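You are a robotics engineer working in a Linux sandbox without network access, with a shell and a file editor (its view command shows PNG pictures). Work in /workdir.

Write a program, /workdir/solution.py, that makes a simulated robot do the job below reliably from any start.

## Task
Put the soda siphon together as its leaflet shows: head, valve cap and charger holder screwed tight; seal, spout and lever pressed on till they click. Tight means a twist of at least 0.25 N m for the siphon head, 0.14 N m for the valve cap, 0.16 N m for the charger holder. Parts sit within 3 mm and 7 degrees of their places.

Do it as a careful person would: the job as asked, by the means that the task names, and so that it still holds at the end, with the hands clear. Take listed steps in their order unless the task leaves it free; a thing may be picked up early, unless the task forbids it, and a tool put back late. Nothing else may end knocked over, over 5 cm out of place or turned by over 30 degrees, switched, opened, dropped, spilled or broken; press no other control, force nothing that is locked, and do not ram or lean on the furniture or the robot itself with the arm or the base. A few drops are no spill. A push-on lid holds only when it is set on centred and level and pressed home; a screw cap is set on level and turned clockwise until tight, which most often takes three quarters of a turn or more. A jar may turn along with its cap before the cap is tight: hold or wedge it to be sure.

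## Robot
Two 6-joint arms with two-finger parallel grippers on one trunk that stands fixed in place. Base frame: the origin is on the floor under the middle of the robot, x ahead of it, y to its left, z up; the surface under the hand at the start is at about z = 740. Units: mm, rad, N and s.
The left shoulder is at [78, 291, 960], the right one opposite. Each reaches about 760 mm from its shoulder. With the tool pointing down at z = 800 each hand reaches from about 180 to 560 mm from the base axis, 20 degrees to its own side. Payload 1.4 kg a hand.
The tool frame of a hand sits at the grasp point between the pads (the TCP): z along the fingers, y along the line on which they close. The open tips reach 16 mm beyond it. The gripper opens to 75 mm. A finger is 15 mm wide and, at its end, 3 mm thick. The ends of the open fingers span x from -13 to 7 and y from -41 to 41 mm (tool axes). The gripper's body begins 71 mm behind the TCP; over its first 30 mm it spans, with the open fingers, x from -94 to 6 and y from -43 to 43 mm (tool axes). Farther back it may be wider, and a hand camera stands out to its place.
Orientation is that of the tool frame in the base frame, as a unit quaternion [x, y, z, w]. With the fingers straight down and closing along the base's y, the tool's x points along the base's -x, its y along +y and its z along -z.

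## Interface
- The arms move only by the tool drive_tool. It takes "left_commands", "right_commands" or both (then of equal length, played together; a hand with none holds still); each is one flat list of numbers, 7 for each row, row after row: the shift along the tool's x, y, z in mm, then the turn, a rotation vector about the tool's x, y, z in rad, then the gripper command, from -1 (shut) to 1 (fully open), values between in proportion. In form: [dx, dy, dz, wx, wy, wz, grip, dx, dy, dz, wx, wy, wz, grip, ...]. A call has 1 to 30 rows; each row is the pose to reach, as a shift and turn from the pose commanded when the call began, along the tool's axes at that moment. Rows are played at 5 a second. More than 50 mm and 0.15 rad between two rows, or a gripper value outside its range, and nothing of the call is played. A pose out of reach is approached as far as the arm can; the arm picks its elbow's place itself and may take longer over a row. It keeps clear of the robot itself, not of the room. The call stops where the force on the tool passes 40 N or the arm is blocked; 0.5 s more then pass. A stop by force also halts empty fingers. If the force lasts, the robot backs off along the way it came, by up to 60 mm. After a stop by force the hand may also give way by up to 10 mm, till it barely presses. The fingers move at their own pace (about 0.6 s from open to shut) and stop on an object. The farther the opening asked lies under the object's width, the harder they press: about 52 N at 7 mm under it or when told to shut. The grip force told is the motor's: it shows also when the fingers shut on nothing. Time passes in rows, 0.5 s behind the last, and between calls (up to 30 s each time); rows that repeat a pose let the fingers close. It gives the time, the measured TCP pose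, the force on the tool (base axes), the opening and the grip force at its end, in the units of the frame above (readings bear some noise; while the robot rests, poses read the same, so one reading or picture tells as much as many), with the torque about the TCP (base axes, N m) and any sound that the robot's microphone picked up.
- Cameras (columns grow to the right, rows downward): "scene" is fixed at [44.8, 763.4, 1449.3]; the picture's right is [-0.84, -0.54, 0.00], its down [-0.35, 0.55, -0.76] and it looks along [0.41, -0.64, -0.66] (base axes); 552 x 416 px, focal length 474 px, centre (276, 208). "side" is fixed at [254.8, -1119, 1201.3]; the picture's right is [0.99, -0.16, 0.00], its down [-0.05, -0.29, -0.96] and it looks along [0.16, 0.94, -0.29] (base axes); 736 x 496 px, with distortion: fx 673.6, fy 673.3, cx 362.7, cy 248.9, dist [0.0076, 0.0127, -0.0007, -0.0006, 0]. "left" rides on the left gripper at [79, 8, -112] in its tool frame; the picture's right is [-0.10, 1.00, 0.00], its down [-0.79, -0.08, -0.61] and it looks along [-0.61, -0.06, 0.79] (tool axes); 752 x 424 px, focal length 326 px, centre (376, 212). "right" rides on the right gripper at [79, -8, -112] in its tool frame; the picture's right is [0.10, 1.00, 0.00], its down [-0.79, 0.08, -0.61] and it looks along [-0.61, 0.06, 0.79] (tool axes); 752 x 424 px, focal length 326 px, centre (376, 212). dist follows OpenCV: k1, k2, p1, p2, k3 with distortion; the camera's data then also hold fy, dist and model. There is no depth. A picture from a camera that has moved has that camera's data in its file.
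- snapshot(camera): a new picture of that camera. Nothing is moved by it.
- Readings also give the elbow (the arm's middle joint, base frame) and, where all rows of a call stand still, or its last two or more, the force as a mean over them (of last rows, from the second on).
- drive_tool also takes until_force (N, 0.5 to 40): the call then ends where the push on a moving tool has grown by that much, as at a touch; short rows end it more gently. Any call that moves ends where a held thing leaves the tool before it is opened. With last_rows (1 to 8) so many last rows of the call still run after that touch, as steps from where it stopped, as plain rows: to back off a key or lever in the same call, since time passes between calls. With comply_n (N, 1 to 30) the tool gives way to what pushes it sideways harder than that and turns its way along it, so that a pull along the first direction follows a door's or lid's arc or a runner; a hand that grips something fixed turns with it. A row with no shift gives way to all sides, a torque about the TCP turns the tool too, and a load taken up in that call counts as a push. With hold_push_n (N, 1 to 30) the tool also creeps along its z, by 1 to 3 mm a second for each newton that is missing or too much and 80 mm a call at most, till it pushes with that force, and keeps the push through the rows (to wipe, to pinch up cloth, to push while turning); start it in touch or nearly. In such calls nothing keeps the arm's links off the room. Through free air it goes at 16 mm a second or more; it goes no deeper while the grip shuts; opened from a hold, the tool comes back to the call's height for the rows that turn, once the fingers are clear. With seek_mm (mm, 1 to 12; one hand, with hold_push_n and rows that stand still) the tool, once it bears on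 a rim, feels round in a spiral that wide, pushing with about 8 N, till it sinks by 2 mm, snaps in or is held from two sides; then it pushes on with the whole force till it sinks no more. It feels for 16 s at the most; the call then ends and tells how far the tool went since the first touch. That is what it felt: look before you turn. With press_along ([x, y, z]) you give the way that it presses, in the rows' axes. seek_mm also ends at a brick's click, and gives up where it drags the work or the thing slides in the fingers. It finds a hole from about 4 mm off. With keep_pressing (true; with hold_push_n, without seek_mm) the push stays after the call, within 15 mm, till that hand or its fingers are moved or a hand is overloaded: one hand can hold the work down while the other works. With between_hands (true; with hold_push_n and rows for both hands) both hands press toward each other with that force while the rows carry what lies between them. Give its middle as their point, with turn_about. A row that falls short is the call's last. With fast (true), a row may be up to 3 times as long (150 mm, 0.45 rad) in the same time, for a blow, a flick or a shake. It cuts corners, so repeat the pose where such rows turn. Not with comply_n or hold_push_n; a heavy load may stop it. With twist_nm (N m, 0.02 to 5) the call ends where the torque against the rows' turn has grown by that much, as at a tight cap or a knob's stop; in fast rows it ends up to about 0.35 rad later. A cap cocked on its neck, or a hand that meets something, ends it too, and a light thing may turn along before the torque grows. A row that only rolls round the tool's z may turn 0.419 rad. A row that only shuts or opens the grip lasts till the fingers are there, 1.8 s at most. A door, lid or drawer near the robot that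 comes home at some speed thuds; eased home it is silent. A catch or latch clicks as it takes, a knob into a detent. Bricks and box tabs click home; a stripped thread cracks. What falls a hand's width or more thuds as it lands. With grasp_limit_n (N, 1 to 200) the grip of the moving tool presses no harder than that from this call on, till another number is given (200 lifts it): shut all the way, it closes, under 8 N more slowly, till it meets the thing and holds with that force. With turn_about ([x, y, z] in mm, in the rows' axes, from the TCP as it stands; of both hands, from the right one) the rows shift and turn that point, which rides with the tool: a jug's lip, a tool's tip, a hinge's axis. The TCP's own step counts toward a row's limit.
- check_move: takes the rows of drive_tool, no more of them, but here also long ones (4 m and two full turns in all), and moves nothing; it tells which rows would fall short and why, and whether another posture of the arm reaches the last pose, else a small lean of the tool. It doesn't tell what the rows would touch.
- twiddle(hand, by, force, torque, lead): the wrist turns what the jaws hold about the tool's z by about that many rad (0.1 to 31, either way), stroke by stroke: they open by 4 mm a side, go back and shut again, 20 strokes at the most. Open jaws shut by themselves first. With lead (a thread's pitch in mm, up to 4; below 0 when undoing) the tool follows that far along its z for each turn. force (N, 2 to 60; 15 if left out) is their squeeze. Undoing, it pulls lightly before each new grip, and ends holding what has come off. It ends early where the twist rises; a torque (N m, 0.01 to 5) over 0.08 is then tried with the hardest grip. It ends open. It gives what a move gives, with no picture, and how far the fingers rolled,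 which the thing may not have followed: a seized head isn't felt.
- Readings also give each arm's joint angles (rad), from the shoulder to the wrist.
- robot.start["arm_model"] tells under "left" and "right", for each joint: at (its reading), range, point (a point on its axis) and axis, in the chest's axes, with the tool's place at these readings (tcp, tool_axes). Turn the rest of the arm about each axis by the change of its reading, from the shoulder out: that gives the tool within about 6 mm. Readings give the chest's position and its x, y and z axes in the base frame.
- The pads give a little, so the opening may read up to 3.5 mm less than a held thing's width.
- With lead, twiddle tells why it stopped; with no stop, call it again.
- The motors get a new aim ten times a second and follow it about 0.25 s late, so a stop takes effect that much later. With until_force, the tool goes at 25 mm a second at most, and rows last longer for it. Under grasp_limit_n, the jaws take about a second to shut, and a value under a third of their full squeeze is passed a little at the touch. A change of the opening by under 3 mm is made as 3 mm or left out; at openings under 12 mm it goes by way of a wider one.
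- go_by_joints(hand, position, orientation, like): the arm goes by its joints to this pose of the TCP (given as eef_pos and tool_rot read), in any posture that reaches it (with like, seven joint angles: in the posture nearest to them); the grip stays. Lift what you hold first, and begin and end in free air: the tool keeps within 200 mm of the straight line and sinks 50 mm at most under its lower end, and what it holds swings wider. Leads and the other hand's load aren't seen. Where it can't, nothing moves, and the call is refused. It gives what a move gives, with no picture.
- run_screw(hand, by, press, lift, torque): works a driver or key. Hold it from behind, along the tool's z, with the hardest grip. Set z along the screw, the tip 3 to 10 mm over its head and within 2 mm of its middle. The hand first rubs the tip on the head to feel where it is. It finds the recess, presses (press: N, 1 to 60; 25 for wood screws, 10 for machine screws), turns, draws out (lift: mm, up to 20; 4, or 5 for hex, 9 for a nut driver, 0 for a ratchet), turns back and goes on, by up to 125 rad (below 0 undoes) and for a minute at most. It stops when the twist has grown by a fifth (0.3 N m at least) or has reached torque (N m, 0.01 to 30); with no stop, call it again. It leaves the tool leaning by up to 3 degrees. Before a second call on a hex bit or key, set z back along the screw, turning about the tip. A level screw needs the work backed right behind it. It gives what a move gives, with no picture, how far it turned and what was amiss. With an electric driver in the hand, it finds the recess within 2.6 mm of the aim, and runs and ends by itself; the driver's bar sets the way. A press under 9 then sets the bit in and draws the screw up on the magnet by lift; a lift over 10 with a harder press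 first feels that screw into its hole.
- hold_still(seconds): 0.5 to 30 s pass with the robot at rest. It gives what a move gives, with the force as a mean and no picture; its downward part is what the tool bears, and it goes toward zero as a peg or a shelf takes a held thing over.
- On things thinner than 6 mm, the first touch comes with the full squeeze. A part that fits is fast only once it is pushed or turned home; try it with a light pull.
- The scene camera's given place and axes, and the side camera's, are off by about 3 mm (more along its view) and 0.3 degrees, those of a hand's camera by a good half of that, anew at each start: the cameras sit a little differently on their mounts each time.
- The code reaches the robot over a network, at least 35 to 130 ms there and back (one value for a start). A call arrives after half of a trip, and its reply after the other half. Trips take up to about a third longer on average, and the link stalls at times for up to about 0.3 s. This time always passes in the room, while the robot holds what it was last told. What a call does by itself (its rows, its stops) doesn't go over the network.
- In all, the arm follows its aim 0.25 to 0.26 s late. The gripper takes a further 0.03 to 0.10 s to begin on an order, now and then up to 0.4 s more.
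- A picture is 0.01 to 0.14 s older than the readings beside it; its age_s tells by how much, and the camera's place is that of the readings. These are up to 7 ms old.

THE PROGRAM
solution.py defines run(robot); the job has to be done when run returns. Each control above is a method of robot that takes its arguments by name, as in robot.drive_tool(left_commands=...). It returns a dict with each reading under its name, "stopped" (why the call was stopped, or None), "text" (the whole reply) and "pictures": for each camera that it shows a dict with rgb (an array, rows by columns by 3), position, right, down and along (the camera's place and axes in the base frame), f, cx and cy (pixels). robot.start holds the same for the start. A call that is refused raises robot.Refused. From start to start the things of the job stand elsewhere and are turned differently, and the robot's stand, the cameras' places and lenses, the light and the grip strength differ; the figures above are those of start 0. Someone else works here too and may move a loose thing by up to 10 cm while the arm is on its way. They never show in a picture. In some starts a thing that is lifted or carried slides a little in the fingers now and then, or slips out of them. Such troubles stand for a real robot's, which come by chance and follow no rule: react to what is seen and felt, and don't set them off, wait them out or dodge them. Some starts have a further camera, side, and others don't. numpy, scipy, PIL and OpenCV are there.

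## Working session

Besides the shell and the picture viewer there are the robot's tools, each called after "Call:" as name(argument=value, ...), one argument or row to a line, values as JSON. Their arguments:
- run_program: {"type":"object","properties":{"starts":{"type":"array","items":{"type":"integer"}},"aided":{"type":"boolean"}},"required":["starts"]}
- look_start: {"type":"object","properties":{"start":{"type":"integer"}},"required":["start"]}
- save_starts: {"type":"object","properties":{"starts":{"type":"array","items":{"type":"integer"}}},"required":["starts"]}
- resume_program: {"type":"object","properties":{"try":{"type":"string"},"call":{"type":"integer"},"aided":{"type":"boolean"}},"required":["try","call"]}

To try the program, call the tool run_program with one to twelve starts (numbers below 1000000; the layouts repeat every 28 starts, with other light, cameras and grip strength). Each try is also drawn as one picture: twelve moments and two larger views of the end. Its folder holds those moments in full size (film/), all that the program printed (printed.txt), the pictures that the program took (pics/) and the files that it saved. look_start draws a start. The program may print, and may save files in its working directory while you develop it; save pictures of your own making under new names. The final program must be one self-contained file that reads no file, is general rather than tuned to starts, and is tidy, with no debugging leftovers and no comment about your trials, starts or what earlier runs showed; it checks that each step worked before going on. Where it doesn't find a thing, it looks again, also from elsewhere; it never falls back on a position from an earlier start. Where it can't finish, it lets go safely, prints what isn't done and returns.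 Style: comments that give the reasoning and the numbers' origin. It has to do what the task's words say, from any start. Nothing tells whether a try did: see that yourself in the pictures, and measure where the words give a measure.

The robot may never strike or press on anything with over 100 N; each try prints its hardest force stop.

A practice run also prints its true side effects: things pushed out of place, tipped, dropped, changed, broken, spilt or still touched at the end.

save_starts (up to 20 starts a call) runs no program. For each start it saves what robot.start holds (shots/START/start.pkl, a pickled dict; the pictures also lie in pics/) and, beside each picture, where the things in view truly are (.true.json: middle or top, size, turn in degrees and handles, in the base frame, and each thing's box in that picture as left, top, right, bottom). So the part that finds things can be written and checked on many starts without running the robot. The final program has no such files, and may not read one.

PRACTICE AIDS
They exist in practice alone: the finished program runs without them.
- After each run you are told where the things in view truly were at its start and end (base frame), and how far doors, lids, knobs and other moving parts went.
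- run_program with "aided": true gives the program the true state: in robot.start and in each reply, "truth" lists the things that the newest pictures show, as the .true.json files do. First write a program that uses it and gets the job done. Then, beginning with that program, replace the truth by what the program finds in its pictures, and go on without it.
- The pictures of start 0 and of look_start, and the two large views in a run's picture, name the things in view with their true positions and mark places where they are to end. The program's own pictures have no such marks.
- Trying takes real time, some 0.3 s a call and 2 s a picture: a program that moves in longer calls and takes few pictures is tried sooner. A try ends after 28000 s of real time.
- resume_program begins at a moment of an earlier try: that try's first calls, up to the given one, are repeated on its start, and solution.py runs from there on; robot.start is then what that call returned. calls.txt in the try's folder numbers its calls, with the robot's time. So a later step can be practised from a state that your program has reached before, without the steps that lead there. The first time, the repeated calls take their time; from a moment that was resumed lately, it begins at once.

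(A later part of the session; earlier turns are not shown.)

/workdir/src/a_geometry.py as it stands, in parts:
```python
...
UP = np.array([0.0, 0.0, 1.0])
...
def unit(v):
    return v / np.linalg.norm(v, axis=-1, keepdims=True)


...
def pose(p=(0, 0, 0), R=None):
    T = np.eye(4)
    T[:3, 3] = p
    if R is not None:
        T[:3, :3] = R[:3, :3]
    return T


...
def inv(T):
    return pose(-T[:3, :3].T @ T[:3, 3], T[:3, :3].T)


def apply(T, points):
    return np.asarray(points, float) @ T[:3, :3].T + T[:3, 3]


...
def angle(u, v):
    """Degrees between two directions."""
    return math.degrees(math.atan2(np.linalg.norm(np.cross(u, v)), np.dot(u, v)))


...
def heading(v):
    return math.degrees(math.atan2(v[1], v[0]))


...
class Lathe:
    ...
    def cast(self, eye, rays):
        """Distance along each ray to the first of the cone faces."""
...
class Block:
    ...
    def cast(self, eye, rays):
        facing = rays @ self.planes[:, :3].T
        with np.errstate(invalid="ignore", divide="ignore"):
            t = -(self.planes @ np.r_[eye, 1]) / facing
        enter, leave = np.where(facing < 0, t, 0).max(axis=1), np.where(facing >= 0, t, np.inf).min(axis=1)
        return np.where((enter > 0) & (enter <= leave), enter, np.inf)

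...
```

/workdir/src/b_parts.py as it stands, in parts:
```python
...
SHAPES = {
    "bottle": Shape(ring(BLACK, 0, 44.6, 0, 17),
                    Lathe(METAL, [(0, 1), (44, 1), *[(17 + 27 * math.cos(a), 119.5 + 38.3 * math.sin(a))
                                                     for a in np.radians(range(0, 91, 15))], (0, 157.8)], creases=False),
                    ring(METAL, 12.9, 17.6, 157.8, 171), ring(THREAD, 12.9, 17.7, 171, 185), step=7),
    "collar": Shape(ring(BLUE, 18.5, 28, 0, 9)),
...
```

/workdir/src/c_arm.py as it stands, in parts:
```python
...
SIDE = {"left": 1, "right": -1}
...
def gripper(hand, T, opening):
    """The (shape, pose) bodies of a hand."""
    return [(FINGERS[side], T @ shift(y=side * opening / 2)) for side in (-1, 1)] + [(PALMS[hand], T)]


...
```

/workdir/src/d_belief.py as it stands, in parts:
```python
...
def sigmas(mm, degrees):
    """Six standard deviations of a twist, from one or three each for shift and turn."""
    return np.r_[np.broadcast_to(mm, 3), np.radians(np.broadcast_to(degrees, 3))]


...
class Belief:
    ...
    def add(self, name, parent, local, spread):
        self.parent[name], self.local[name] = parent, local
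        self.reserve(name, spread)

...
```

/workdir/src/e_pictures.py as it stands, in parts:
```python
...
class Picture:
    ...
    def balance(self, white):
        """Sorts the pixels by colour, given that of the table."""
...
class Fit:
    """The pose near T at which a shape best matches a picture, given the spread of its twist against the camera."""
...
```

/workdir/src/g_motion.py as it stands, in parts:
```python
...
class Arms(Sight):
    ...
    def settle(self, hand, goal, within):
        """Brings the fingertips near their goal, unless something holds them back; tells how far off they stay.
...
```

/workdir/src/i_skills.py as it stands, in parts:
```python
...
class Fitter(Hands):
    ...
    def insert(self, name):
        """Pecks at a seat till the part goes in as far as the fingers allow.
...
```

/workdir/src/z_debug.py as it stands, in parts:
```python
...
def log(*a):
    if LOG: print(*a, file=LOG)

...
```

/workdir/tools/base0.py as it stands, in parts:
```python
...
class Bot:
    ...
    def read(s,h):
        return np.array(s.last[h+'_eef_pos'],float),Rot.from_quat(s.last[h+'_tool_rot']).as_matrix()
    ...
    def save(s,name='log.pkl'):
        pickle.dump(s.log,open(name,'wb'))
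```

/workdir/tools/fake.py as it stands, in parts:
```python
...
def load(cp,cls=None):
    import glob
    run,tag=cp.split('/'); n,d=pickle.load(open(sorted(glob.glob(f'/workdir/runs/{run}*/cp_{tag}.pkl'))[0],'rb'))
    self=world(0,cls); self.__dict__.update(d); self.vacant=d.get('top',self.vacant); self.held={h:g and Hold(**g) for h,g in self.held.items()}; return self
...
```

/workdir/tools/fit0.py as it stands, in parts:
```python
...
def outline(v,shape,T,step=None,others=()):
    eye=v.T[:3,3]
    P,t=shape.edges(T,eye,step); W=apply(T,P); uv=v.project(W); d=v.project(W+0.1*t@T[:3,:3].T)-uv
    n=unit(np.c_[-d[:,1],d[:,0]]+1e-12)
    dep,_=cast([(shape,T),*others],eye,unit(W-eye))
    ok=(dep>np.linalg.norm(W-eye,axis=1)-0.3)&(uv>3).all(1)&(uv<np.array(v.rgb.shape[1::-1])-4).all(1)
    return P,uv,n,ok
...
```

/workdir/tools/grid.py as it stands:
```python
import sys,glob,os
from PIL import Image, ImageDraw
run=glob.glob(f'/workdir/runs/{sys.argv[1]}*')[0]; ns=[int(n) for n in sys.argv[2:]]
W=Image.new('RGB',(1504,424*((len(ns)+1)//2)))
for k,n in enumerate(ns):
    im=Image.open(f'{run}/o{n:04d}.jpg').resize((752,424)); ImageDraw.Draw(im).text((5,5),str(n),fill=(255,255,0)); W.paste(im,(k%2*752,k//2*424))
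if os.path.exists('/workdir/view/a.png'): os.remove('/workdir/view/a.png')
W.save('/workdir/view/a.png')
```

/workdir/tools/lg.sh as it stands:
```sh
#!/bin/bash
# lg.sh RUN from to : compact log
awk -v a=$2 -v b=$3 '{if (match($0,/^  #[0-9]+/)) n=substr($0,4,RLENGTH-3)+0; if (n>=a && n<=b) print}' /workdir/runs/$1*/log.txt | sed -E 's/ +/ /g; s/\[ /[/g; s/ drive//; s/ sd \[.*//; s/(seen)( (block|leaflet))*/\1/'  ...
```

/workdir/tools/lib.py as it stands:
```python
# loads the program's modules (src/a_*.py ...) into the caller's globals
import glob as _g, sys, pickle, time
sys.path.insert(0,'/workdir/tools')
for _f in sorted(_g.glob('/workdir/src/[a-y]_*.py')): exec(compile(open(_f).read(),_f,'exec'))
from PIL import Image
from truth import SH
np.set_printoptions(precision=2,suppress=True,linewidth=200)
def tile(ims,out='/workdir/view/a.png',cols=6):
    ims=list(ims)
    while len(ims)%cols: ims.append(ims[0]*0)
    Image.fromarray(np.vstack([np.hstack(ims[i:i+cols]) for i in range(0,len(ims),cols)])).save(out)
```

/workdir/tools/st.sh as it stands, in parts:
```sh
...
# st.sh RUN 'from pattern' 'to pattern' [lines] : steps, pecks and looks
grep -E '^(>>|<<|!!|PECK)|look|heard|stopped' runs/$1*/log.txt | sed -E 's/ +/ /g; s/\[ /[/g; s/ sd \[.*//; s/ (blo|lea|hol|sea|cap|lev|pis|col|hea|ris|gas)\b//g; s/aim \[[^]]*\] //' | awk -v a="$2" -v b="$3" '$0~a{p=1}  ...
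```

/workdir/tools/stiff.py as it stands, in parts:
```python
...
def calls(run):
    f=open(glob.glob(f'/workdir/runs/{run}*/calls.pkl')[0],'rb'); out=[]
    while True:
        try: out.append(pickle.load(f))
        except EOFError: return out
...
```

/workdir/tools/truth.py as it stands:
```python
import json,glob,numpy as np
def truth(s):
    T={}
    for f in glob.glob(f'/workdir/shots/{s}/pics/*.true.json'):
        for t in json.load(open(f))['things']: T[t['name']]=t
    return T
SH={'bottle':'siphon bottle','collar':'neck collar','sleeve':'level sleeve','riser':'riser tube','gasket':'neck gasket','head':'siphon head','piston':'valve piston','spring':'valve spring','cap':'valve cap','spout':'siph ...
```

```bash
cd /workdir
for x in "051_start2974 1208 1217" "051_start2983 1108 1114" "048_start2945 1284 1293" "051_start2979 340 349"; do echo "== $x"; tools/lg.sh $x 260 | sed -E 's/ (blo|lea|hol|sea|cap|lev|pis|col|hea|ris|gas)\b//g; s/(n[0-9]+) \[[^]]*\]/\1/; s/ M \[[^]]*\]//' | cut -c1-170; done; sed -n 1,59p src/b_parts.py | grep -A6 -E '"seal"|"head"|"gasket"|"collar"' | head -40
```

```text
== 051_start2974 1208 1217
 #1208 2115.8 r n5 -> [394.5, 4.0, 770.6] F [-1.9, -1.5, 2.1] w 33.0 0.1 
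 #1209 2117.4 r n5 -> [393.4, 6.1, 769.7] F [-3.1, -3.2, 1.4] w 33.0 0.0 
 #1210 2119.0 r n5 -> [391.4, 4.9, 769.9] F [-2.0, -3.0, 1.2] w 33.0 0.1 
 #1211 2120.6 r n5 -> [392.2, 4.3, 770.9] F [-2.7, -2.5, 1.3] w 33.0 0.1 
 #1212 2122.2 r n5 -> [393.1, 6.2, 770.1] F [-2.3, -2.2, 1.1] w 33.0 0.1 
 #1213 2124.5 r n3 {'grasp_limit_n': 4} -> [394.3, 7.7, 770.2] F [-2.1, -3.3, 0.4] w 15.8 5.5 
 #1214 2126.3 r n6 -> [394.5, 7.9, 792.9] F [0.1, 0.0, -2.1] w 15.8 5.3 
 #1215 look r seen SEAL | seal rel [31.09 83.05 -184.48 -0.86 0.29]
>> carry seal
 #1216 2131.6 r n12 -> [344.1, 64.8, 1026.8] F [-0.6, -0.2, -1.3] w 0.0 11.8 ['heard: thud, thud', 'stopped in row 12 (right hand): the held thing left the tool; the comm
!! carry the right arm was stopped
!! mount the right arm was stopped
>> back_off
 #1217 2132.8 r n3 -> [344.2, 64.8, 1026.9] F [-0.1, -1.0, -1.2] w 0.0 11.9 ['heard: thud']
== 051_start2983 1108 1114
 #1108 1817.2 l n4 -> [449.4, -56.1, 781.3] F [-4.9, 6.0, 0.9] w 33.1 0.1 
 #1109 look l seen SEAL 
 #1110 1819.3 l n5 -> [451.9, -60.8, 763.0] F [-3.8, 3.9, 1.6] w 33.1 0.0 
 #1111 1820.8 l n5 -> [452.0, -61.6, 765.2] F [-4.1, 4.3, 1.2] w 33.1 0.0 
 #1112 1823.0 l n3 {'grasp_limit_n': 4} -> [453.1, -61.5, 764.6] F [-0.2, 0.3, -0.1] w 16.2 4.6 
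 #1113 1825.0 l n6 -> [452.9, -60.7, 782.9] F [2.9, -2.2, 0.0] w 0.0 3.8 ['stopped in row 4 (left hand): the held thing left the tool; the commanded pose is now the measu
!! pick the left arm was stopped
!! mount the left arm was stopped
>> back_off
 #1114 1826.2 l n3 -> [452.8, -60.7, 782.9] F [3.1, -2.5, 0.8] w 0.0 3.7 
== 048_start2945 1284 1293
 #1284 look l seen SEAL | seal rel [1.88 -0.09 20.07 -2.6 3.32]
>> carry seal
 #1285 2188.5 l n3 -> [363.4, 160.2, 1018.4] F [0.1, -0.9, -2.7] w 17.7 3.7 
 #1286 2191.6 l n12 -> [365.3, 148.4, 998.7] F [-0.8, 1.0, 0.6] w 17.7 3.2 
>> watch left 26.415507256516207
 #1287 2197.1 r n19 -> [429.0, -200.8, 1020.4] F [-1.7, -1.0, 0.6] w 74.9 0.2 
 #1288 2201.5 r n19 -> [297.1, 78.7, 1062.9] F [0.2, 2.7, 2.4] w 74.9 0.1 
 #1289 2202.9 r n4 -> [294.6, 80.0, 1005.1] F [0.9, 0.2, 1.3] w 74.9 0.1 
CHECKPOINT 1289_insert_seal 1289
>> insert seal
 #1290 look l seen HEAD SEAL | seal rel [-3.23 -1.18 26.23 -5.99 0.93]
 #1291 look r seen HEAD SEAL | seal rel [-1.32 -1.55 24.61 -7.8 0.51]
 #1292 2207.6 l n15 -> [371.1, 149.8, 993.6] F [-2.7, 0.8, -1.0] w 0.0 28.8 ['stopped in row 12 (left hand): the held thing left the tool; the commanded pose is now the m
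!! insert the left arm was stopped
!! mount the left arm was stopped
>> back_off
 #1293 2209.2 r n4 -> [295.4, 80.8, 1064.8] F [0.9, -0.1, -2.4] w 74.9 0.0 
== 051_start2979 340 349
 #340 642.1 r n3 -> [647.4, -167.6, 824.1] F [1.4, 0.3, 0.0] w 36.7 0.0 
 #341 643.5 r n4 -> [666.5, -161.6, 808.7] F [-5.9, -1.3, 0.7] w 36.7 0.0 
 #342 look r seen HEAD 
 #343 646.4 r n5 -> [678.2, -156.6, 795.5] F [-6.8, -1.9, 1.0] w 36.7 0.2 
 #344 647.8 r n3 {'grasp_limit_n': 200} -> [679.1, -157.3, 795.5] F [-7.6, -1.2, 0.9] w 21.8 58.4 
 #345 649.6 r n6 -> [675.3, -157.4, 812.1] F [0.0, -1.1, -3.7] w 21.8 57.3 
 #346 651.1 r n5 -> [679.6, -157.4, 825.5] F [-6.5, -1.4, 0.0] w 21.8 57.7 
 #347 look r seen HEAD | head rel [232.48 -99.12 -141.91 1.15 0.21]
>> carry head
 #348 655.7 r n5 -> [659.2, -164.1, 904.7] F [3.1, 2.1, -0.4] w 0.0 44.5 ['heard: thud', 'stopped in row 5 (right hand): the held thing left the tool; the commanded pose 
!! carry the right arm was stopped
!! mount the right arm was stopped
>> back_off
 #349 656.9 r n3 -> [659.1, -164.2, 904.6] F [2.7, 1.2, 0.2] w 0.0 44.5 
    "collar": Shape(ring(BLUE, 18.5, 28, 0, 9)),
    "sleeve": Shape(Lathe(WHITE, [(8.7, 0), (12.3, 0), (12.3, 56), (17.4, 56), (17.4, 59.1), (8.7, 59.1), (8.7, 0)])),
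    "riser": Shape(Lathe(YELLOW, [(0, 0), (4, 0), (4, 157.5), (8.4, 172.3), (15.8, 172.3), (15.8, 175.4), (4.9, 175.4),
                                  (4.7, 178.3), (3.3, 180), (0, 180)])),
    "gasket": Shape(ring(RED, 5.7, 17, 0, 5.9)),
    "head": Shape(Lathe(GREEN, [(0, 26), (18.5, 26), (18.5, 0), (23.2, 0), (23.2, 40), (0, 40)]),
                  ring(BRASS, 6.7, 11.2, 40, 62), ring(BRASS, 9.9, 13.3, 40, 49.2, INLET),
                  head_pin(SPOUT_PIN), head_pin(LEVER_PIN),
                  head_arm(0, 64.1, 14.1, 7), head_arm(180, 48.3, 11.3, 5), head_arm(90, 42.1, 8.5, 6), step=4),
    "piston": Shape(Lathe(BRASS, [(0, 0), (6.3, 0), (6.3, 6.7), (2.4, 6.7), (2.4, 33), (1.8, 35.6), (0, 35.6)]), step=3),
    "spring": Shape(ring(METAL, 4.4, 5.6, 0, 12.8), step=3),
    "cap": Shape(Lathe(BLACK, [(12, 0), (16, 0), (16, 15), (3.3, 15), (3.3, 12.5), (12, 12.5), (12, 0)]), step=4),
--
    "seal": Shape(ring(ORANGE, 4.3, 9.5, 0, 9.7), step=3),
    "charger": Shape(Lathe(SLATE, [(0, 0), (4.2, 0), (4.2, 9.8), (8.9, 18), (8.9, 55.6), (7.4, 61), (4.4, 64),
                                   (0, 64)]), step=4),
    "holder": Shape(Lathe(GREEN, [(0, 69), (11.2, 68.9), (11.2, 12), (14.2, 11.9), (14.2, 0), (17.3, 0), (17.3, 12.3),
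                                  (14.8, 12.4), (14.8, 68), (10, 73), (0, 73)])),
    "lever": Shape(Lathe(BLACK, [(0, 14), (4, 14), (4, 0), (7.9, 0), (7.9, 44), (0, 44)]),
                   Block(BLACK, [(x, side * w, z) for x, w in ((0, 7), (73, 10.3), (77, 6.2))
```

```bash
cd /workdir; export OPENBLAS_NUM_THREADS=1; for r in runs/047_* runs/048_* runs/049_* runs/051_*; do awk -v r=$(basename $r) '/^>> pick seal/{p=1;s=0} p&&/n5 /{s++} p&&/grasp_limit/{match($0,/w [0-9.]+ [0-9.]+/); w=substr($0,RSTART,RLENGTH); g=1} p&&g&&/look/{print r,$1,"settles",s,w; p=0;g=0} p&&/left the tool/{print r,$1,"LOST",w;p=0;g=0}' $r/log.txt; done | awk '{printf "%s | ", $0} END{print ""}' | sed 's/_start/:/g' | fold -w 230; python tools/zm.py seal 50 -d 051_start2974:1215 048_start2945:1284,1290,1291 051_start2983:1109
```

```text
047:2923 #1073 settles 2 w 18.2 2.6 | 047:2923 #1098 settles 1 w 16.1 4.4 | 047:2924 #988 settles 0 w 15.0 8.2 | 047:2925 #940 settles 0 w 15.0 6.7 | 047:2929 #965 settles 1 w 18.0 3.1 | 047:2932 #785 settles 1 w 16.0 4.8 | 047:29
32 #813 settles 2 w 16.7 5.5 | 047:2933 #966 settles 1 w 15.6 6.3 | 047:2934 #902 settles 2 w 14.8 18.2 | 048:2940 #929 settles 2 w 15.7 5.8 | 048:2940 #1038 settles 1 w 16.1 8.9 | 048:2942 #836 settles 1 w 17.3 3.3 | 048:2943 #12
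83 settles 0 w 17.6 2.3 | 048:2944 #1640 settles 1 w 16.0 4.4 | 048:2944 #2042 settles 1 w 16.0 8.2 | 048:2945 #1222 settles 1 w 15.6 7.9 | 048:2945 #1284 settles 1 w 17.7 4.1 | 048:2947 #921 settles 2 w 17.4 3.6 | 048:2948 #1294 
settles 1 w 17.4 4.6 | 048:2949 #1017 settles 1 w 17.9 3.8 | 048:2949 #1072 settles 2 w 17.6 4.3 | 048:2949 #1138 settles 0 w 18.9 3.9 | 048:2950 #952 settles 0 w 15.7 5.2 | 049:2954 #1083 settles 1 w 15.4 6.8 | 049:2955 #1369 set
tles 1 w 17.5 3.2 | 049:2956 #1087 settles 2 w 16.2 5.1 | 049:2963 #1157 settles 1 w 15.8 6.6 | 049:2964 #887 settles 2 w 15.8 6.8 | 049:2965 #1034 settles 1 w 14.8 6.3 | 049:2966 #951 settles 1 w 17.4 3.0 | 049:2967 #934 settles 
1 w 15.8 5.6 | 049:2971 #848 settles 2 w 0.9 2.1 | 049:2971 #863 settles 1 w 17.1 3.5 | 051:2968 #1046 settles 1 w 16.0 5.4 | 051:2969 #1274 settles 1 w 15.7 7.3 | 051:2973 #1031 settles 5 w 18.1 3.3 | 051:2974 #1188 settles 2 w 1
4.2 18.0 | 051:2974 #1215 settles 5 w 15.8 5.5 | 051:2976 #1099 settles 5 w 16.2 4.5 | 051:2982 #949 settles 0 w 16.7 5.7 | 051:2983 #1113 LOST w 16.2 4.6 | 051:2983 #1142 settles 3 w 15.7 6.6 | 051:2985 #899 settles 2 w 16.0 5.0 
| 051:2999 #977 settles 1 w 18.0 3.4 | 
```

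View /workdir/view/a.png

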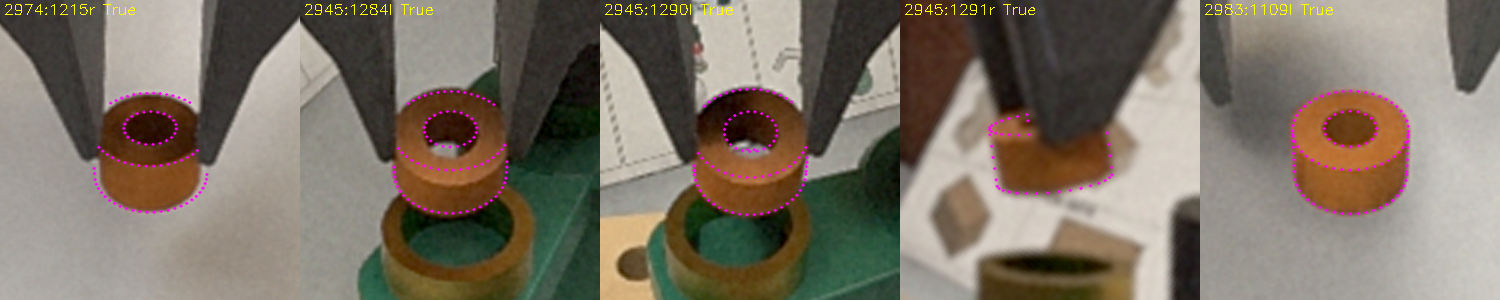

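```bash
cd /workdir; export OPENBLAS_NUM_THREADS=1; cat > tools/settle2.py <<'E'
# rounds of settle() in a batch: commanded miss and what the reading then did (base axes)
exec(open('/workdir/tools/fake.py').read())
import glob,collections
cnt=collections.Counter(); land=[]; shown=0
for run in sorted(glob.glob(f'/workdir/runs/{sys.argv[1]}*')):
    f=open(run+'/calls.pkl','rb'); C=[]
    try:
        while True: C.append(pickle.load(f))
    except EOFError: pass
    seq=[]; last={}
    for n,k,kw,r in C:
        h='left' if 'left_commands' in kw else 'right'; rows=np.reshape(kw.get(h+'_commands',[]),(-1,7))
        T=pose(r[h+'_eef_pos'],Rotation.from_quat(r[h+'_tool_rot']).as_matrix())
        if len(rows)==5 and abs(rows[0,2]-rows[-1,2]+5)<1e-6 and h in last:
            cmd=last[h][:3,:3]@rows[-1,:3]; moved=apply(T,(0,0,12))-apply(last[h],(0,0,12)); seq.append((n,cmd/0.8,moved))
        elif seq:
            cnt[len(seq)]+=1; res=seq[-1][1]-seq[-1][2]; land.append((len(seq),np.linalg.norm(res*(1,1,.6))))
            if len(seq)==4 and shown<int(sys.argv[2]): shown+=1; print(run[-4:],seq[0][0],*[s[1].round(1) for s in seq],'end',res.round(1))
            seq=[]
        last[h]=T
land=np.array(land); print(cnt); print('final miss pct 50/90/100',np.percentile(land[:,1],(50,90,100)).round(2),'of the unconverged',np.percentile(land[land[:,0]==4,1],(10,50,90)).round(2))
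E
python tools/settle2.py 051 14
```

```text
2968 255 [ 0.6 -1.1  0.8] [-0.5 -0.7  0.7] [-0.1  1.6 -0.9] [-0.3  0.8 -0.2] end [-0.9 -1.   0.5]
2968 297 [-1.2  1.3 -0.9] [ 1.3 -1.   0.4] [-0.5  0.7 -0.7] [ 0.7 -0.6  0.3] end [ 0.7 -1.   0.1]
2968 525 [ 0.  -1.1  0.1] [-0.2 -0.9 -0.2] [ 0.7 -0.2  1. ] [-0.7  0.6 -0.7] end [ 0.3 -0.   1.4]
2968 581 [1.8 0.3 0.1] [ 0.4 -0.1 -1.7] [-0.   0.6 -1.8] [ 0.1 -0.4  2. ] end [-1.   0.  -1.1]
2968 626 [ 0.9 -0.7 -0.9] [-1.   0.9 -1.4] [-0.1 -0.6  1.5] [-0.9 -0.4 -0.1] end [-0.1  0.  -0.8]
2968 749 [-1.8  2.4 -1.2] [ 0.5 -1.4 -0.7] [-0.3  1.1 -1.3] [ 0.2 -1.1  0.9] end [-0.8  0.6 -0.5]
2968 1087 [-0.8 -0.1  0.7] [0.6 0.6 0. ] [ 0.  -1.  -0.5] [ 0.1  0.4 -1.3] end [ 0.7 -0.3  0.4]
2968 1304 [ 1.3 -0.8  0.8] [ 1.8  0.3 -1.9] [-0.7  0.2 -1. ] [-0.4 -0.5  1.3] end [ 0.5  0.5 -1.9]
2969 1521 [-1.4  1.  -0.9] [ 1.2 -0.2  1.2] [ 0.   0.8 -1.8] [ 0.1 -0.4  2.2] end [-0.4  0.1 -2.3]
2973 458 [ 1.1 -0.4 -0.2] [ 0.7  0.  -1.5] [-0.2  0.4 -1.2] [-0.9 -0.6 -0.4] end [-0.3 -0.3 -0.2]
2973 1308 [-0.3 -0.8  1.1] [ 0.3 -0.6 -1. ] [ 0.6 -0.5  0.4] [-0.2 -0.1 -1.5] end [ 0.3  0.2 -0.6]
2974 43 [-0.1  2.1  0.8] [ 1.4 -0.4  0.6] [-1.5  0.  -0.5] [-0.2 -1.2  0.6] end [-1.1 -0.2 -0.7]
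2974 310 [-0.8  1.3  0.6] [-0.5  0.9 -1.3] [ 0.6 -0.3  1. ] [-1.1 -0.4 -0.1] end [0.1 0.4 1.1]
2974 669 [ 1.1 -0.3  0.9] [ 1.1  0.9 -0. ] [ 0.6 -0.5 -1.2] [0.5 0.1 1. ] end [-0.8  0.1 -0.5]
Counter({1: 120, 2: 93, 3: 50, 4: 42})
final miss pct 50/90/100 [0.62 0.92 4.63] of the unconverged [0.44 0.84 1.38]
```

```bash
cd /workdir; for r in runs/047_* runs/048_* runs/049_* runs/051_*; do awk -v r=$(basename $r) '/^>> mount seal/{p=1} /^>> mount charger/{p=0} p&&/^PECK/{gsub(/[][]/," "); printf(" %s%.1f", $3=="True"?"T":"F", $(NF-2))} p&&/^<< release/{gsub(/[][]/," "); printf(" rel(%s %s,%s)",$6,$7,$8)} p&&/^!! mount/{$1="";$2=""; printf(" !%s",substr($0,7,22))} END{print " <"r}' $r/log.txt; done | grep -v "^ <" | cut -c1-220
```

```text
 F8.5 T5.5 rel(1.9 0.,-0.5) <047_start2923
 F8.4 F8.1 T4.6 rel(2.6 -2.1,-1.9) <047_start2924
 F7.1 F7.7 F7.1 F6.5 T3.6 rel(-1.5 -4.5,2.3) <047_start2925
 T4.8 rel(1.8 -0.6,0.8) <047_start2929
 F6.1 F9.3 T6.8 rel(1.9 -0.6,-0.7) <047_start2932
 T4.6 rel(1.8 -0.9,0.6) <047_start2933
 T4.1 rel(1.8 -0.8,-0.1) <047_start2934
 F9.3 F8.5 F8.1 F9.3 T4.2 !seal has turned in the !seal has turned in the T5.2 rel(1.8 1.,-0.4) <048_start2940
 F8.3 F9.4 F11.1 F9.5 F8.6 F8.0 T2.9 rel(1.7 -0.4,-0.5) <048_start2942
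 T6.8 rel(1.8 -1.2,0.9) <048_start2943
 F9.2 F8.6 F8.8 F6.5 F8.8 F9.4 F6.7 F7.6 F7.3 F8.4 F9.6 F8.8 F9.1 F8.4 F9.7 F9.6 !seal doesn't go in F8.2 F7.8 F12.5 F8.0 F7.9 F10.1 F8.5 F8.0 F7.9 F8.9 F9.0 F8.5 F8.0 F8.8 F8.3 F9.3 !seal doesn't go in T6.4 rel(2.2 -1.5
 T2.4 !seal doesn't sit as it !left arm was stopped <048_start2945
 T3.8 rel(1.9 0.1,-0.7) <048_start2947
 T1.9 rel(2. -0.8,-0.2) <048_start2948
 F7.3 !seal has turned in the !seal has turned in the T5.4 !seal doesn't sit as it T4.3 rel(2. -0.3,-0.6) <048_start2949
 T4.2 rel(1.8 -0.3,0.1) <048_start2950
 !seal isn't where it wa T4.6 rel(1.8 0.4,-0.9) <049_start2954
 T4.6 rel(2.3 -0.4,-0.5) <049_start2955
 T2.5 rel(1.9 -1.1,0.9) <049_start2956
 T3.2 rel(1.9 -0.2,0.6) <049_start2963
 F7.8 F7.6 F8.4 T4.4 rel(1.7 -0.2,0.2) <049_start2964
 F9.2 T6.7 rel(2. -0.5,-0.1) <049_start2965
 T6.3 rel(2. -0.4,0.1) <049_start2966
 T5.7 rel(1.8 -0.5,0.1) !seal doesn't click <049_start2967
 !seal isn't where it wa F6.6 F8.2 F7.8 F7.9 F7.6 rel(1.9 -0.1,-0.1) <049_start2971
 T4.4 rel(1.9 -0.3,-0.2) <051_start2968
 T3.1 rel(1.9 -0.2,0.3) <051_start2969
 T4.4 rel(1.9 0.2,-1.2) <051_start2973
 !seal can't be fitted a !right arm was stopped !seal has yet to be fou !seal has yet to be fou !seal has yet to be fou !seal has yet to be fou !seal has yet to be fou !seal has yet to be fou !seal has yet to be fou !sea
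 T3.0 rel(1.9 -0.6,0.1) <051_start2976
 T5.1 rel(1.9 -0.6,-0.3) <051_start2982
 !left arm was stopped T3.6 rel(1.8 -0.4,-0.8) <051_start2983
 F8.1 F7.9 F10.4 T3.8 rel(2. -0.1,-1.1) <051_start2985
 F6.5 !seal has turned in the F5.7 rel(1.7 0.5,-0.4) <051_start2999
```

```bash
cd /workdir; export OPENBLAS_NUM_THREADS=1; sed -n '/^class Fit/,$p' src/e_pictures.py; sed -n '/def reading_for/,/def posture/p;/def hang/,/^$/p;/def add/,/^$/p;/def loosen/,/^$/p;/def supposing/,/^$/p' src/d_belief.py
```

```text
class Fit:
    """The pose near T at which a shape best matches a picture, given the spread of its twist against the camera."""

    def __init__(self, picture, shape, T, spread, others):
        self.picture, self.shape, self.start, self.others = picture, shape, T, others
        values, vectors = np.linalg.eigh(spread)
        self.root = vectors * np.sqrt(np.maximum(values, 1e-12))
        self.T, self.off, self.edges, self.colour = T, np.zeros(6), 0.0, 0.0
        self.tinted = all(solid.colour in COLOURS for solid in shape.solids)
        self.outline = Outline(picture, shape, T, others)
        if len(self.outline) >= 8:
            self.search()
            self.refine()

    def at(self, off):
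        """The pose for an offset told in sigmas."""
        return moved(self.start, self.root @ off)

    def search(self):
        """Tries all likely shifts in the picture, for a few of the likely turns and sizes."""
        motion = self.picture.motion(self.start, self.outline.points) @ self.root
        slide = motion.mean(axis=0)
        _, sizes, ways = np.linalg.svd(slide)
        reach = int(min(3 * sizes[0] + 1, 70))
        _, bends, modes = np.linalg.svd((motion @ ways[2:].T).reshape(-1, 4) / math.sqrt(len(motion)), full_matrices=False)
        counts = np.minimum((bends[:2] * 1.2).astype(int), (6, 2))
        to_off = slide.T @ np.linalg.inv(slide @ slide.T + 0.1 * np.eye(2))
        offs = np.dstack(np.mgrid[-reach:reach + 1, -reach:reach + 1][::-1]) @ to_off.T
        best = -np.inf
        for steps in np.ndindex(*(2 * counts + 1)):
            bend = (steps - counts) / (counts + 0.5) * 2.7 @ modes[:2] @ ways[2:]
            uv = self.picture.project(apply(self.at(bend), self.outline.points))
            score = sum(agreement(self.picture, self.outline, uv, reach)) - 0.012 * ((offs + bend) ** 2).sum(axis=2)
            if score.max() > best:
                best, self.off = score.max(), bend + offs[np.unravel_index(score.argmax(), score.shape)]

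    def refine(self):
        """Robust least squares on the edges nearby. Leaves the measurement as information and pull."""
        picture, nuisance = self.picture, np.zeros(4)
        for step, reach in enumerate((3.5, 3, 2.5, 2, 1.5, 1.5)):
            self.T = self.at(self.off)
            if step in (0, 3):
                self.outline = outline = Outline(picture, self.shape, self.T, self.others)
                if len(outline) < 8:
                    return
            # Blur and light widen an outline by some 0.25 px and shift it by some 0.1 px, all its points alike.
            # The shape's size is known only to 0.6 mm, so it tells little about the distance.
            grown = ((outline.uv - outline.uv.mean(axis=0)) * outline.normals).sum(axis=1) / self.shape.radius
            extra = np.c_[0.25 * outline.outward, 0.1 * outline.normals, 0.6 * grown]
            uv = picture.project(apply(self.T, outline.points)) + outline.normals * (extra @ nuisance)[:, None]
            way, found = picture.find_edges(uv, outline.normals, reach)
            # Neighbouring points err alike, so an outline counts as 40 points of 0.3 px at the most.
            weight = outline.weight * found / (1 + (2.5 * way / reach) ** 2) ** 2 * min(1, 40 / len(uv)) / 0.3 ** 2
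            J = np.c_[(picture.motion(self.T, outline.points) * outline.normals[..., None]).sum(axis=1), extra]
            A = J.T @ (J * weight[:, None])
            b = J.T @ (weight * way) + A @ np.r_[self.root @ self.off, nuisance]
            out = A[:6, 6:] @ np.linalg.inv(A[6:, 6:] + np.eye(4))
            self.information, self.pull = A[:6, :6] - out @ A[6:, :6], b[:6] - out @ b[6:]
            self.off = np.linalg.solve(self.root.T @ self.information @ self.root + np.eye(6), self.root.T @ self.pull)
            nuisance = np.linalg.solve(A[6:, 6:] + np.eye(4), b[6:] - A[6:, :6] @ self.root @ self.off)
        self.T = self.at(self.off)
        self.edges = np.average(found * (np.abs(way) < 0.9), weights=outline.weight)
        self.colour = float(agreement(picture, outline, uv, 0)[1][0, 0])

    def apart(self):
        """The share of bare table just outside the outline."""
        outline = self.outline
        around = (outline.uv + 4 * outline.normals * outline.outward[:, None])[outline.outward != 0]
        around = around[np.isinf(self.shape.cast(self.T, self.picture.eye, self.picture.rays(around))[0])]
        u, v = np.clip(around, 0, self.picture.size - 1).astype(int).T
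        return self.picture.bare[v, u].sum() / max(len(u), 1)
    def add(self, name, parent, local, spread):
        self.parent[name], self.local[name] = parent, local
        self.reserve(name, spread)

    def supposing(self, name, T):
        """Has a thing stand at another pose for a while, to reckon with."""
        start, self.local[name] = self.local[name], inv(self.pose(self.parent[name])) @ T
        try:
            yield
        finally:
            self.local[name] = start

    def reading_for(self, hand, goal):
        """What the arm will read when its tool truly is at the goal."""
        T = goal
        for _ in range(3):
            true = self.corrected(hand, T, error_terms(hand, joints(hand, T))) @ self.local[hand]
            T = nudge(T, gap(true, goal))
        return T

    def posture(self, hand, T):
    def loosen(self, name, noise, frame=None):
        """Admits that a frame may have moved, by six sigmas told in the given frame or its own."""
        A = np.eye(6) if frame is None else adjoint(inv(self.pose(name)) @ frame)
        self.P[self.index[name], self.index[name]] += A @ np.diag(noise ** 2) @ A.T

    def hang(self, name, parent, T, frame, kept, noise):
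        """Hangs a thing on a new parent at pose T. Its errors along the kept axes of a frame stay, the others end."""
        rows = adjoint(inv(T) @ frame) @ np.diag(kept) @ self.relative(name, parent, frame)
        own, across = self.index[name], rows @ self.P
        itself = across @ rows.T
        self.P[own, :], self.P[:, own] = across, across.T
        self.P[own, own] = itself
        self.parent[name], self.local[name] = parent, inv(self.pose(parent)) @ T
        self.loosen(name, noise, frame)
```

```bash
cd /workdir; export OPENBLAS_NUM_THREADS=1; cat > tools/jumps.py <<'E'
# looks during insert() that moved the held part by more than 3.5 mm (after the first pair), with the fit's quality
exec(open('/workdir/tools/fake.py').read())
import glob,re,collections
def pic(run,n):
    d=pickle.load(open(f'{run}/o{n:04d}.pkl','rb')); p=Picture(dict(rgb=np.array(Image.open(f'{run}/r{n:04d}.png').convert('RGB')),f=326.2,cx=376,cy=212),d[1]); p.balance(d[7]); return p,d
tot=collections.Counter(); far=collections.defaultdict(list)
for run in sorted(sum([glob.glob(f'/workdir/runs/{r}*') for r in sys.argv[1:]],[])):
    name=None; done=set()
    for l in open(run+'/log.txt'):
        if l.startswith('>> insert'): name=l.split()[2]; k=0; worst=0
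        elif l.startswith(('>> release','!! insert')) and name: far[name].append(worst); name=None
        elif name and ' look ' in l and ' rel ' in l:
            n=int(l.split()[0][1:])
            if n in done: continue
            done.add(n); k+=1; p,d=pic(run,n) if 0 else (None,pickle.load(open(f'{run}/o{n:04d}.pkl','rb')))
            hand=min(SIDE,key=lambda h:np.linalg.norm(d[3][h][0][:3,3]-apply(d[2][name],SHAPES[name].middle)))
            L=inv(d[3][hand][0])@d[2][name]; pad=apply(inv(L),(1,0,11)); worst=max(worst,np.hypot(*pad[:2]) if name!='lever' else 0)
            a,b=[apply(inv(c)@T,SHAPES[name].middle) for c,T in ((d[5],d[6][name][0]),(d[1],d[2][name]))]; jump=np.linalg.norm(a-b); tot[name]+=1
            if jump>3.5 and k>2:
                p,d=pic(run,n); others=[(SHAPES[m],d[2][m]) for m in d[2] if m!=name]+[b for h in SIDE for b in gripper(h,*d[3][h])]
                f=Fit(p,SHAPES[name],d[2][name],np.diag(sigmas(.3,.3)**2),others)
                lf=np.isfinite(SHAPES['leaflet'].cast(d[2]['leaflet'],p.eye,unit(apply(d[2][name],SHAPES[name].middle)-p.eye)[None])[0][0])
                print(run[-13:-9]+run[-4:],n,name,'own' if d[0]==hand else 'WATCH',d[4].get(name),'jump %.1f n %d edges %.2f shown %.2f off-axis %.1f'%(jump,len(f.outline),f.edges,f.outline.shown,np.hypot(*pad[:2])),'leaflet' if lf else '')
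for m in far: print(m,tot[m],'pad off axis pct 50/90/100',np.percentile(far[m],(50,90,100)).round(1))
E
python tools/jumps.py 047 048 049 051 > /tmp/j.txt; grep -c jump /tmp/j.txt; grep -v jump /tmp/j.txt; grep jump /tmp/j.txt | awk '{c[$3" "$4" "$NF]++} END{for(k in c) print k,c[k]}' | sed -E 's/ [0-9]+\.[0-9] / - /' | awk '{c[$1" "$2" "$3]+=$4} END{for(k in c) printf "%s:%d; ",k,c[k]; print ""}'; grep -E "spring|seal|piston" /tmp/j.txt | grep jump | head -40
```

```text
120
collar 304 pad off axis pct 50/90/100 [1.2 2.5 4.7]
sleeve 288 pad off axis pct 50/90/100 [2.5 4.2 9.1]
riser 588 pad off axis pct 50/90/100 [ 5.4 67.4 79. ]
gasket 234 pad off axis pct 50/90/100 [ 1.   6.1 11. ]
head 478 pad off axis pct 50/90/100 [ 1.9  4.8 10.4]
piston 232 pad off axis pct 50/90/100 [3.6 5.7 6.3]
spring 304 pad off axis pct 50/90/100 [ 1.5  3.4 39.3]
cap 248 pad off axis pct 50/90/100 [1.5 3.4 4.6]
spout 312 pad off axis pct 50/90/100 [ 1.7  5.4 35.9]
seal 358 pad off axis pct 50/90/100 [1.7 3.6 5.4]
charger 222 pad off axis pct 50/90/100 [3.2 4.6 6.7]
holder 282 pad off axis pct 50/90/100 [5.6 7.3 8.3]
lever 250 pad off axis pct 50/90/100 [0. 0. 0.]
spring WATCH -:5; spring own -:1; head WATCH -:3; cap WATCH -:1; holder WATCH -:6; spring WATCH leaflet:3; lever own -:3; collar WATCH -:1; charger WATCH -:1; lever WATCH -:7; riser WATCH -:40; seal WATCH -:3; riser own -:34; lever WATCH leaflet:7; holder own -:1; seal own -:1; spout WATCH -:3; 
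047_2932 834 seal WATCH True jump 5.3 n 16 edges 0.72 shown 0.23 off-axis 5.4 
047_2932 837 seal own True jump 8.8 n 91 edges 0.96 shown 0.79 off-axis 0.7 
048_2940 996 seal WATCH True jump 7.7 n 63 edges 0.51 shown 0.68 off-axis 4.0 
051_2969 627 spring WATCH True jump 4.4 n 25 edges 0.92 shown 0.37 off-axis 2.3 leaflet
051_2983 719 spring WATCH True jump 11.2 n 20 edges 0.78 shown 0.30 off-axis 1.9 leaflet
051_2983 734 spring WATCH None jump 5.8 n 21 edges 0.49 shown 0.31 off-axis 3.7 leaflet
051_2983 750 spring WATCH True jump 11.9 n 66 edges 0.70 shown 0.97 off-axis 6.8 
051_2983 769 spring own True jump 5.5 n 80 edges 0.67 shown 0.92 off-axis 4.4 
051_2983 770 spring WATCH True jump 11.5 n 68 edges 0.60 shown 0.97 off-axis 12.7 
051_2983 782 spring WATCH True jump 9.4 n 65 edges 0.42 shown 0.92 off-axis 23.6 
051_2983 786 spring WATCH True jump 7.6 n 71 edges 0.63 shown 1.00 off-axis 27.7 
051_2983 802 spring WATCH True jump 5.2 n 57 edges 0.56 shown 0.80 off-axis 39.3 
051_2999 999 seal WATCH True jump 4.3 n 11 edges 0.91 shown 0.19 off-axis 0.8 
```

```bash
cd /workdir; export OPENBLAS_NUM_THREADS=1; sed -i 's/hand=min(SIDE,key=lambda h:np.linalg.norm(d\[3\]\[h\]\[0\]\[:3,3\]-apply(d\[2\]\[name\],SHAPES\[name\].middle)))/hand=min(SIDE,key=lambda h:d[3][h][1])/' tools/jumps.py; python tools/jumps.py 047 048 049 051 | grep -v jump | grep -E "riser|spout|sleeve|holder|gasket|head"; cat tools/rests.py; python tools/rests.py 2>&1 | head -40; grep -n "look" runs/051_start2979/log.txt | sed -n '/#34[89]/,$p;/#35/,$p' | head -8 | cut -c1-100; ls runs/051_start2979/film; sed -n 1,30p src/b_parts.py | grep -n -B1 -A8 "def head_arm"
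```

```text
sleeve 288 pad off axis pct 50/90/100 [2.5 4.2 9.1]
riser 588 pad off axis pct 50/90/100 [5.1 6.6 8.7]
gasket 234 pad off axis pct 50/90/100 [ 1.   6.1 11. ]
head 478 pad off axis pct 50/90/100 [ 1.9  4.8 10.4]
spout 312 pad off axis pct 50/90/100 [1.6 4.1 6.4]
holder 282 pad off axis pct 50/90/100 [5.6 7.3 8.3]
exec(open('/workdir/tools/fake.py').read())
import glob
for run in sorted(sum([glob.glob(f'/workdir/runs/{r}*') for r in sys.argv[1:]],[])):
    cps=glob.glob(run+'/cp_*move_bottle*')
    if not cps: continue
    n,d=pickle.load(open(sorted(cps,key=lambda f:int(f.split('cp_')[1].split('_')[0]))[0],'rb')); t=truth(int(run.split('start')[1])%28); out=[]
    E=np.array([apply(d['local'][m],SHAPES[m].middle)[:2]-t[SH[m]]['centre'][:2] for m in SH if SH[m] in t and m in ROUND]); mid=np.median(E,axis=0)
    for m in SH:
        T=d['local'][m]; tilt=angle(T[:3,2],UP)
        if abs(tilt-abs(RESTS[m][0]))>20: out.append(f'{m} tilt {tilt:.0f} sup {d["support"][m]:.2f}')
    print(run[-13:],n,'offset',mid.round(),'scatter',np.linalg.norm(E-mid,axis=1).max().round(),out)
447:  #354 look r seen SPOUT 
451:  #358 look r seen SPOUT 
457:  #363 look l seen col gas blo 
459:  #365 look l seen col gas blo sea cap lev pis 
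461:  #367 look l seen blo pis 
463:  #369 look l seen col pis 
466:  #372 look l seen blo pis 
469:  #375 look l seen  
00_0s.png
01_44s.png
02_132s.png
03_188s.png
04_266s.png
05_367s.png
06_568s.png
07_799s.png
08_1026s.png
09_1225s.png
10_1555s.png
11_1795s.png
16-
17:def head_arm(degrees, length, half_width, rounding):
18-    """One of the three flat arms of the head, with rounded corners at its end."""
19-    plan = [(10, half_width)] + [(length - rounding * (1 - math.cos(a)), half_width - rounding * (1 - math.sin(a)))
20-                                 for a in np.radians([0, 30, 60, 90])]
21-    corners = [(x, side * y, z) for x, y in plan for side in (-1, 1) for z in (29.2, 39.95)]
22-    return Block(GREEN, apply(turn("z", degrees), corners))
23-
24-
25-def head_pin(at):
```

```bash
cd /workdir; export OPENBLAS_NUM_THREADS=1; python tools/grid.py 051_start2979 347 354 358 2>&1 | tail -1; python - <<'E'
from PIL import Image
a=Image.open('/workdir/view/a.png'); b=Image.open('/workdir/runs/051_start2979/film/11_1795s.png').convert('RGB'); a.paste(b.resize((678,424)),(752,424)); a.save('/workdir/view/a.png')
E
cat > tools/hull.py <<'E'
# stable rests of a part from its convex hull and an estimated centre of mass
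exec(open('/workdir/tools/fake.py').read())
from scipy.spatial import ConvexHull
for name,com in (('head',(5,1.5,27)),):
    P=SHAPES[name].skin; H=ConvexHull(P); com=np.array(com,float); rng=np.random.default_rng(0); out={}
    for _ in range(400):
        d=unit(rng.normal(size=3))
        for it in range(3000):
            h=(P[H.vertices]-com)@d; w=np.exp((h-h.max())/.15); c=(w@(P[H.vertices]-com))/w.sum(); g=c-(c@d)*d
            d=unit(d-g*.0003)
        key=tuple((d*5).round().astype(int)); out.setdefault(key,[]).append((d,h.max()))
    for k,v in sorted(out.items(),key=lambda kv:-len(kv[1])): d=unit(np.mean([x[0] for x in v],axis=0)); print(name,len(v),'down',d.round(2),'tilt %.0f az %.0f h %.1f'%(angle(d,-UP),heading(d),v[0][1]))
E
python tools/hull.py
```

```text
head 140 down [ 0.16 -0.99  0.  ] tilt 90 az -81 h 23.9
head 67 down [ 0.4   0.78 -0.48] tilt 61 az 63 h 30.2
head 51 down [-0.55  0.73 -0.41] tilt 66 az 127 h 33.9
head 45 down [ 0.  0. -1.] tilt 0 az 17 h 27.1
head 36 down [0.2  0.4  0.89] tilt 153 az 63 h 34.6
head 24 down [-0.35  0.41  0.84] tilt 147 az 131 h 36.6
head 16 down [ 0.55  0.2  -0.81] tilt 36 az 20 h 32.4
head 13 down [0.02 0.   1.  ] tilt 179 az 17 h 35.1
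head 8 down [0.34 0.77 0.55] tilt 123 az 66 h 37.8
```

View /workdir/view/a.png

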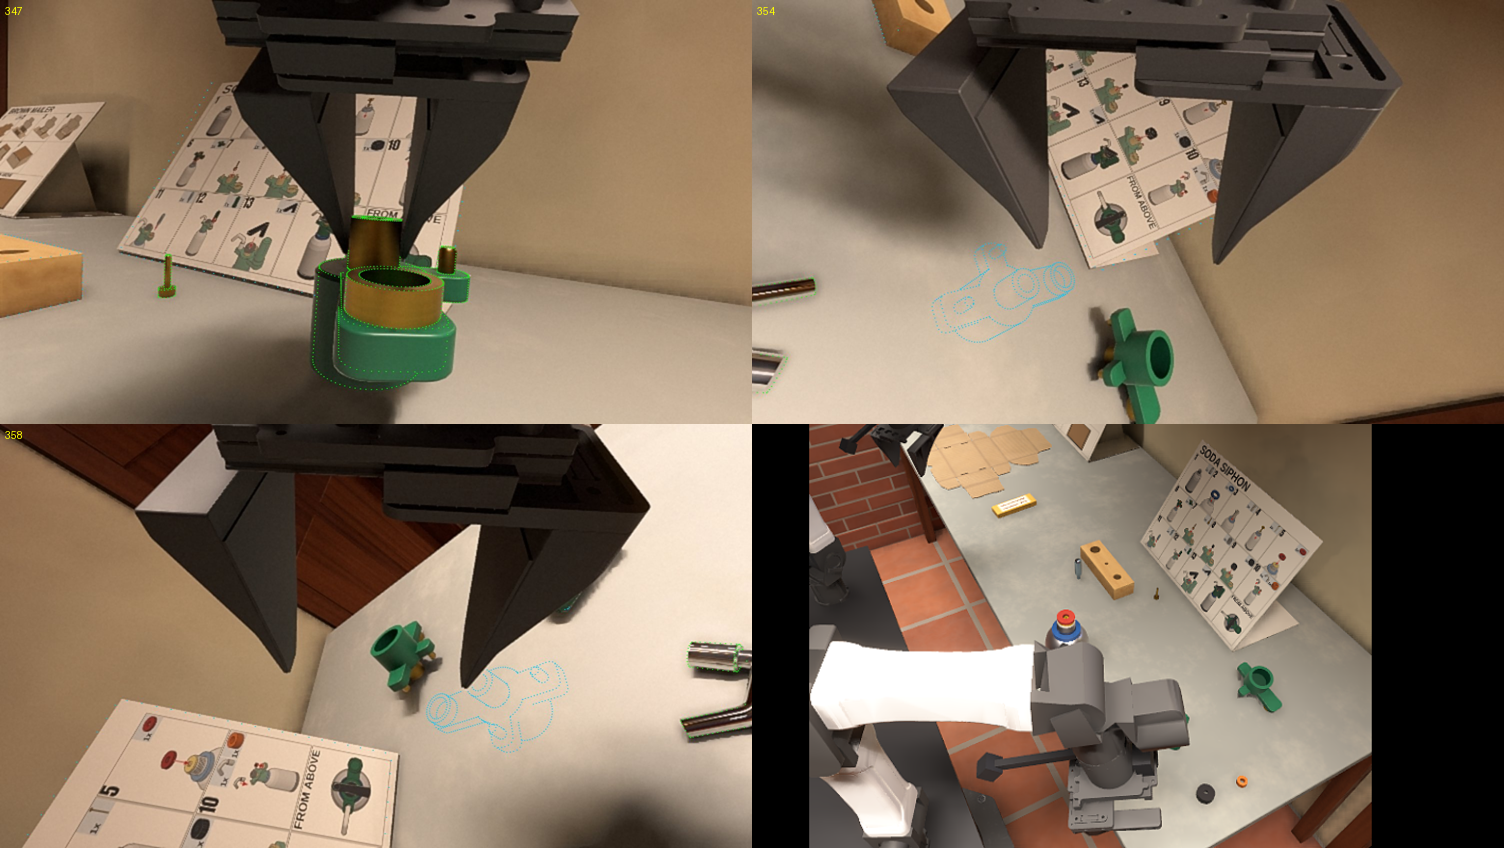

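```bash
cd /workdir; for r in runs/047_* runs/048_* runs/049_* runs/051_*; do awk -v r=$(basename $r | sed 's/.*start//') '/^>> (mount|move_bottle)/{part=$3} /^!! (mount|move_bottle|back_off|recover)/{$1="";$2=""; k=part":"$0; c[k]++} END{for(k in c) print k"\t"r"x"c[k]}' $r/log.txt; done | sed -E 's/ +/ /g; s/(left|right) arm/arm/' | sort | awk -F'\t' '{a[$1]=a[$1]" "$2} END{for(k in a) print k" ->"a[k]}' | sort | cut -c1-170
```

```text
: something is in the way at the bottle -> 2999x1
: the arm was stopped -> 2926x1 2946x1
: the bottle is nowhere to be seen -> 2946x9
charger: the arm can't reach where it should -> 2963x1
charger: the arm was stopped -> 2982x1
charger: the charger is nowhere to be seen -> 2971x9
charger: the charger isn't on its seat -> 2982x1
charger: the charger isn't where it was -> 2933x1 2954x1 2971x1 2982x1
collar: the collar is out of reach -> 2941x9
collar: there is no way to take the collar -> 2941x1 2969x1
gasket: the gasket isn't where it was -> 2943x1 2950x1 2969x1 2971x1
head: the arm was stopped -> 2928x1 2979x1
head: the bottle isn't where it was -> 2968x1 2974x5 2976x1
head: the head doesn't go in -> 2955x1 2963x1
head: the head has yet to be found -> 2979x9
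holder: the bottle is nowhere to be seen -> 2955x8
holder: the bottle isn't where it was -> 2955x2
holder: there is no way to take the holder -> 2943x10
lever: the arm can't reach where it should -> 2969x20
lever: the lever is out of reach -> 2976x9
lever: there is no way to take the lever -> 2976x1
piston: the piston doesn't sit as it should -> 2928x1
piston: the piston is nowhere to be seen -> 2928x8
piston: there is no way to take the piston -> 2928x1
riser: the arm was stopped -> 2979x1
riser: the riser doesn't go in -> 2944x2
riser: the riser has turned in the fingers -> 2948x2
seal: the arm was stopped -> 2945x1 2974x1 2983x1
seal: the seal can't be fitted as it was held -> 2974x1
seal: the seal doesn't click -> 2967x1
seal: the seal doesn't go in -> 2944x2
seal: the seal doesn't sit as it should -> 2945x1 2949x1
seal: the seal has turned in the fingers -> 2940x2 2949x2 2999x1
seal: the seal has yet to be found -> 2974x8
seal: the seal is nowhere to be seen -> 2945x8
seal: the seal isn't where it was -> 2954x1 2971x1
sleeve: the arm was stopped -> 2944x1
sleeve: the sleeve isn't where it was -> 2944x1 2956x1 2979x1
spout: the arm can't reach where it should -> 2965x1 2969x2
spout: the spout can't be fitted as it was held -> 2969x3
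spout: the spout is nowhere to be seen -> 2965x1
spout: the spout isn't where it was -> 2924x1 2947x1 2965x4
spring: the arm was held back -> 2927x1
spring: the bottle isn't where it was -> 2927x1
spring: the spring doesn't sit as it should -> 2926x1 2927x1
spring: the spring is nowhere to be seen -> 2926x6 2927x4
spring: the spring isn't where it was -> 2945x1 2955x1 2963x1 2971x1 2999x1
spring: there is no way to take the spring -> 2926x3 2927x3
```

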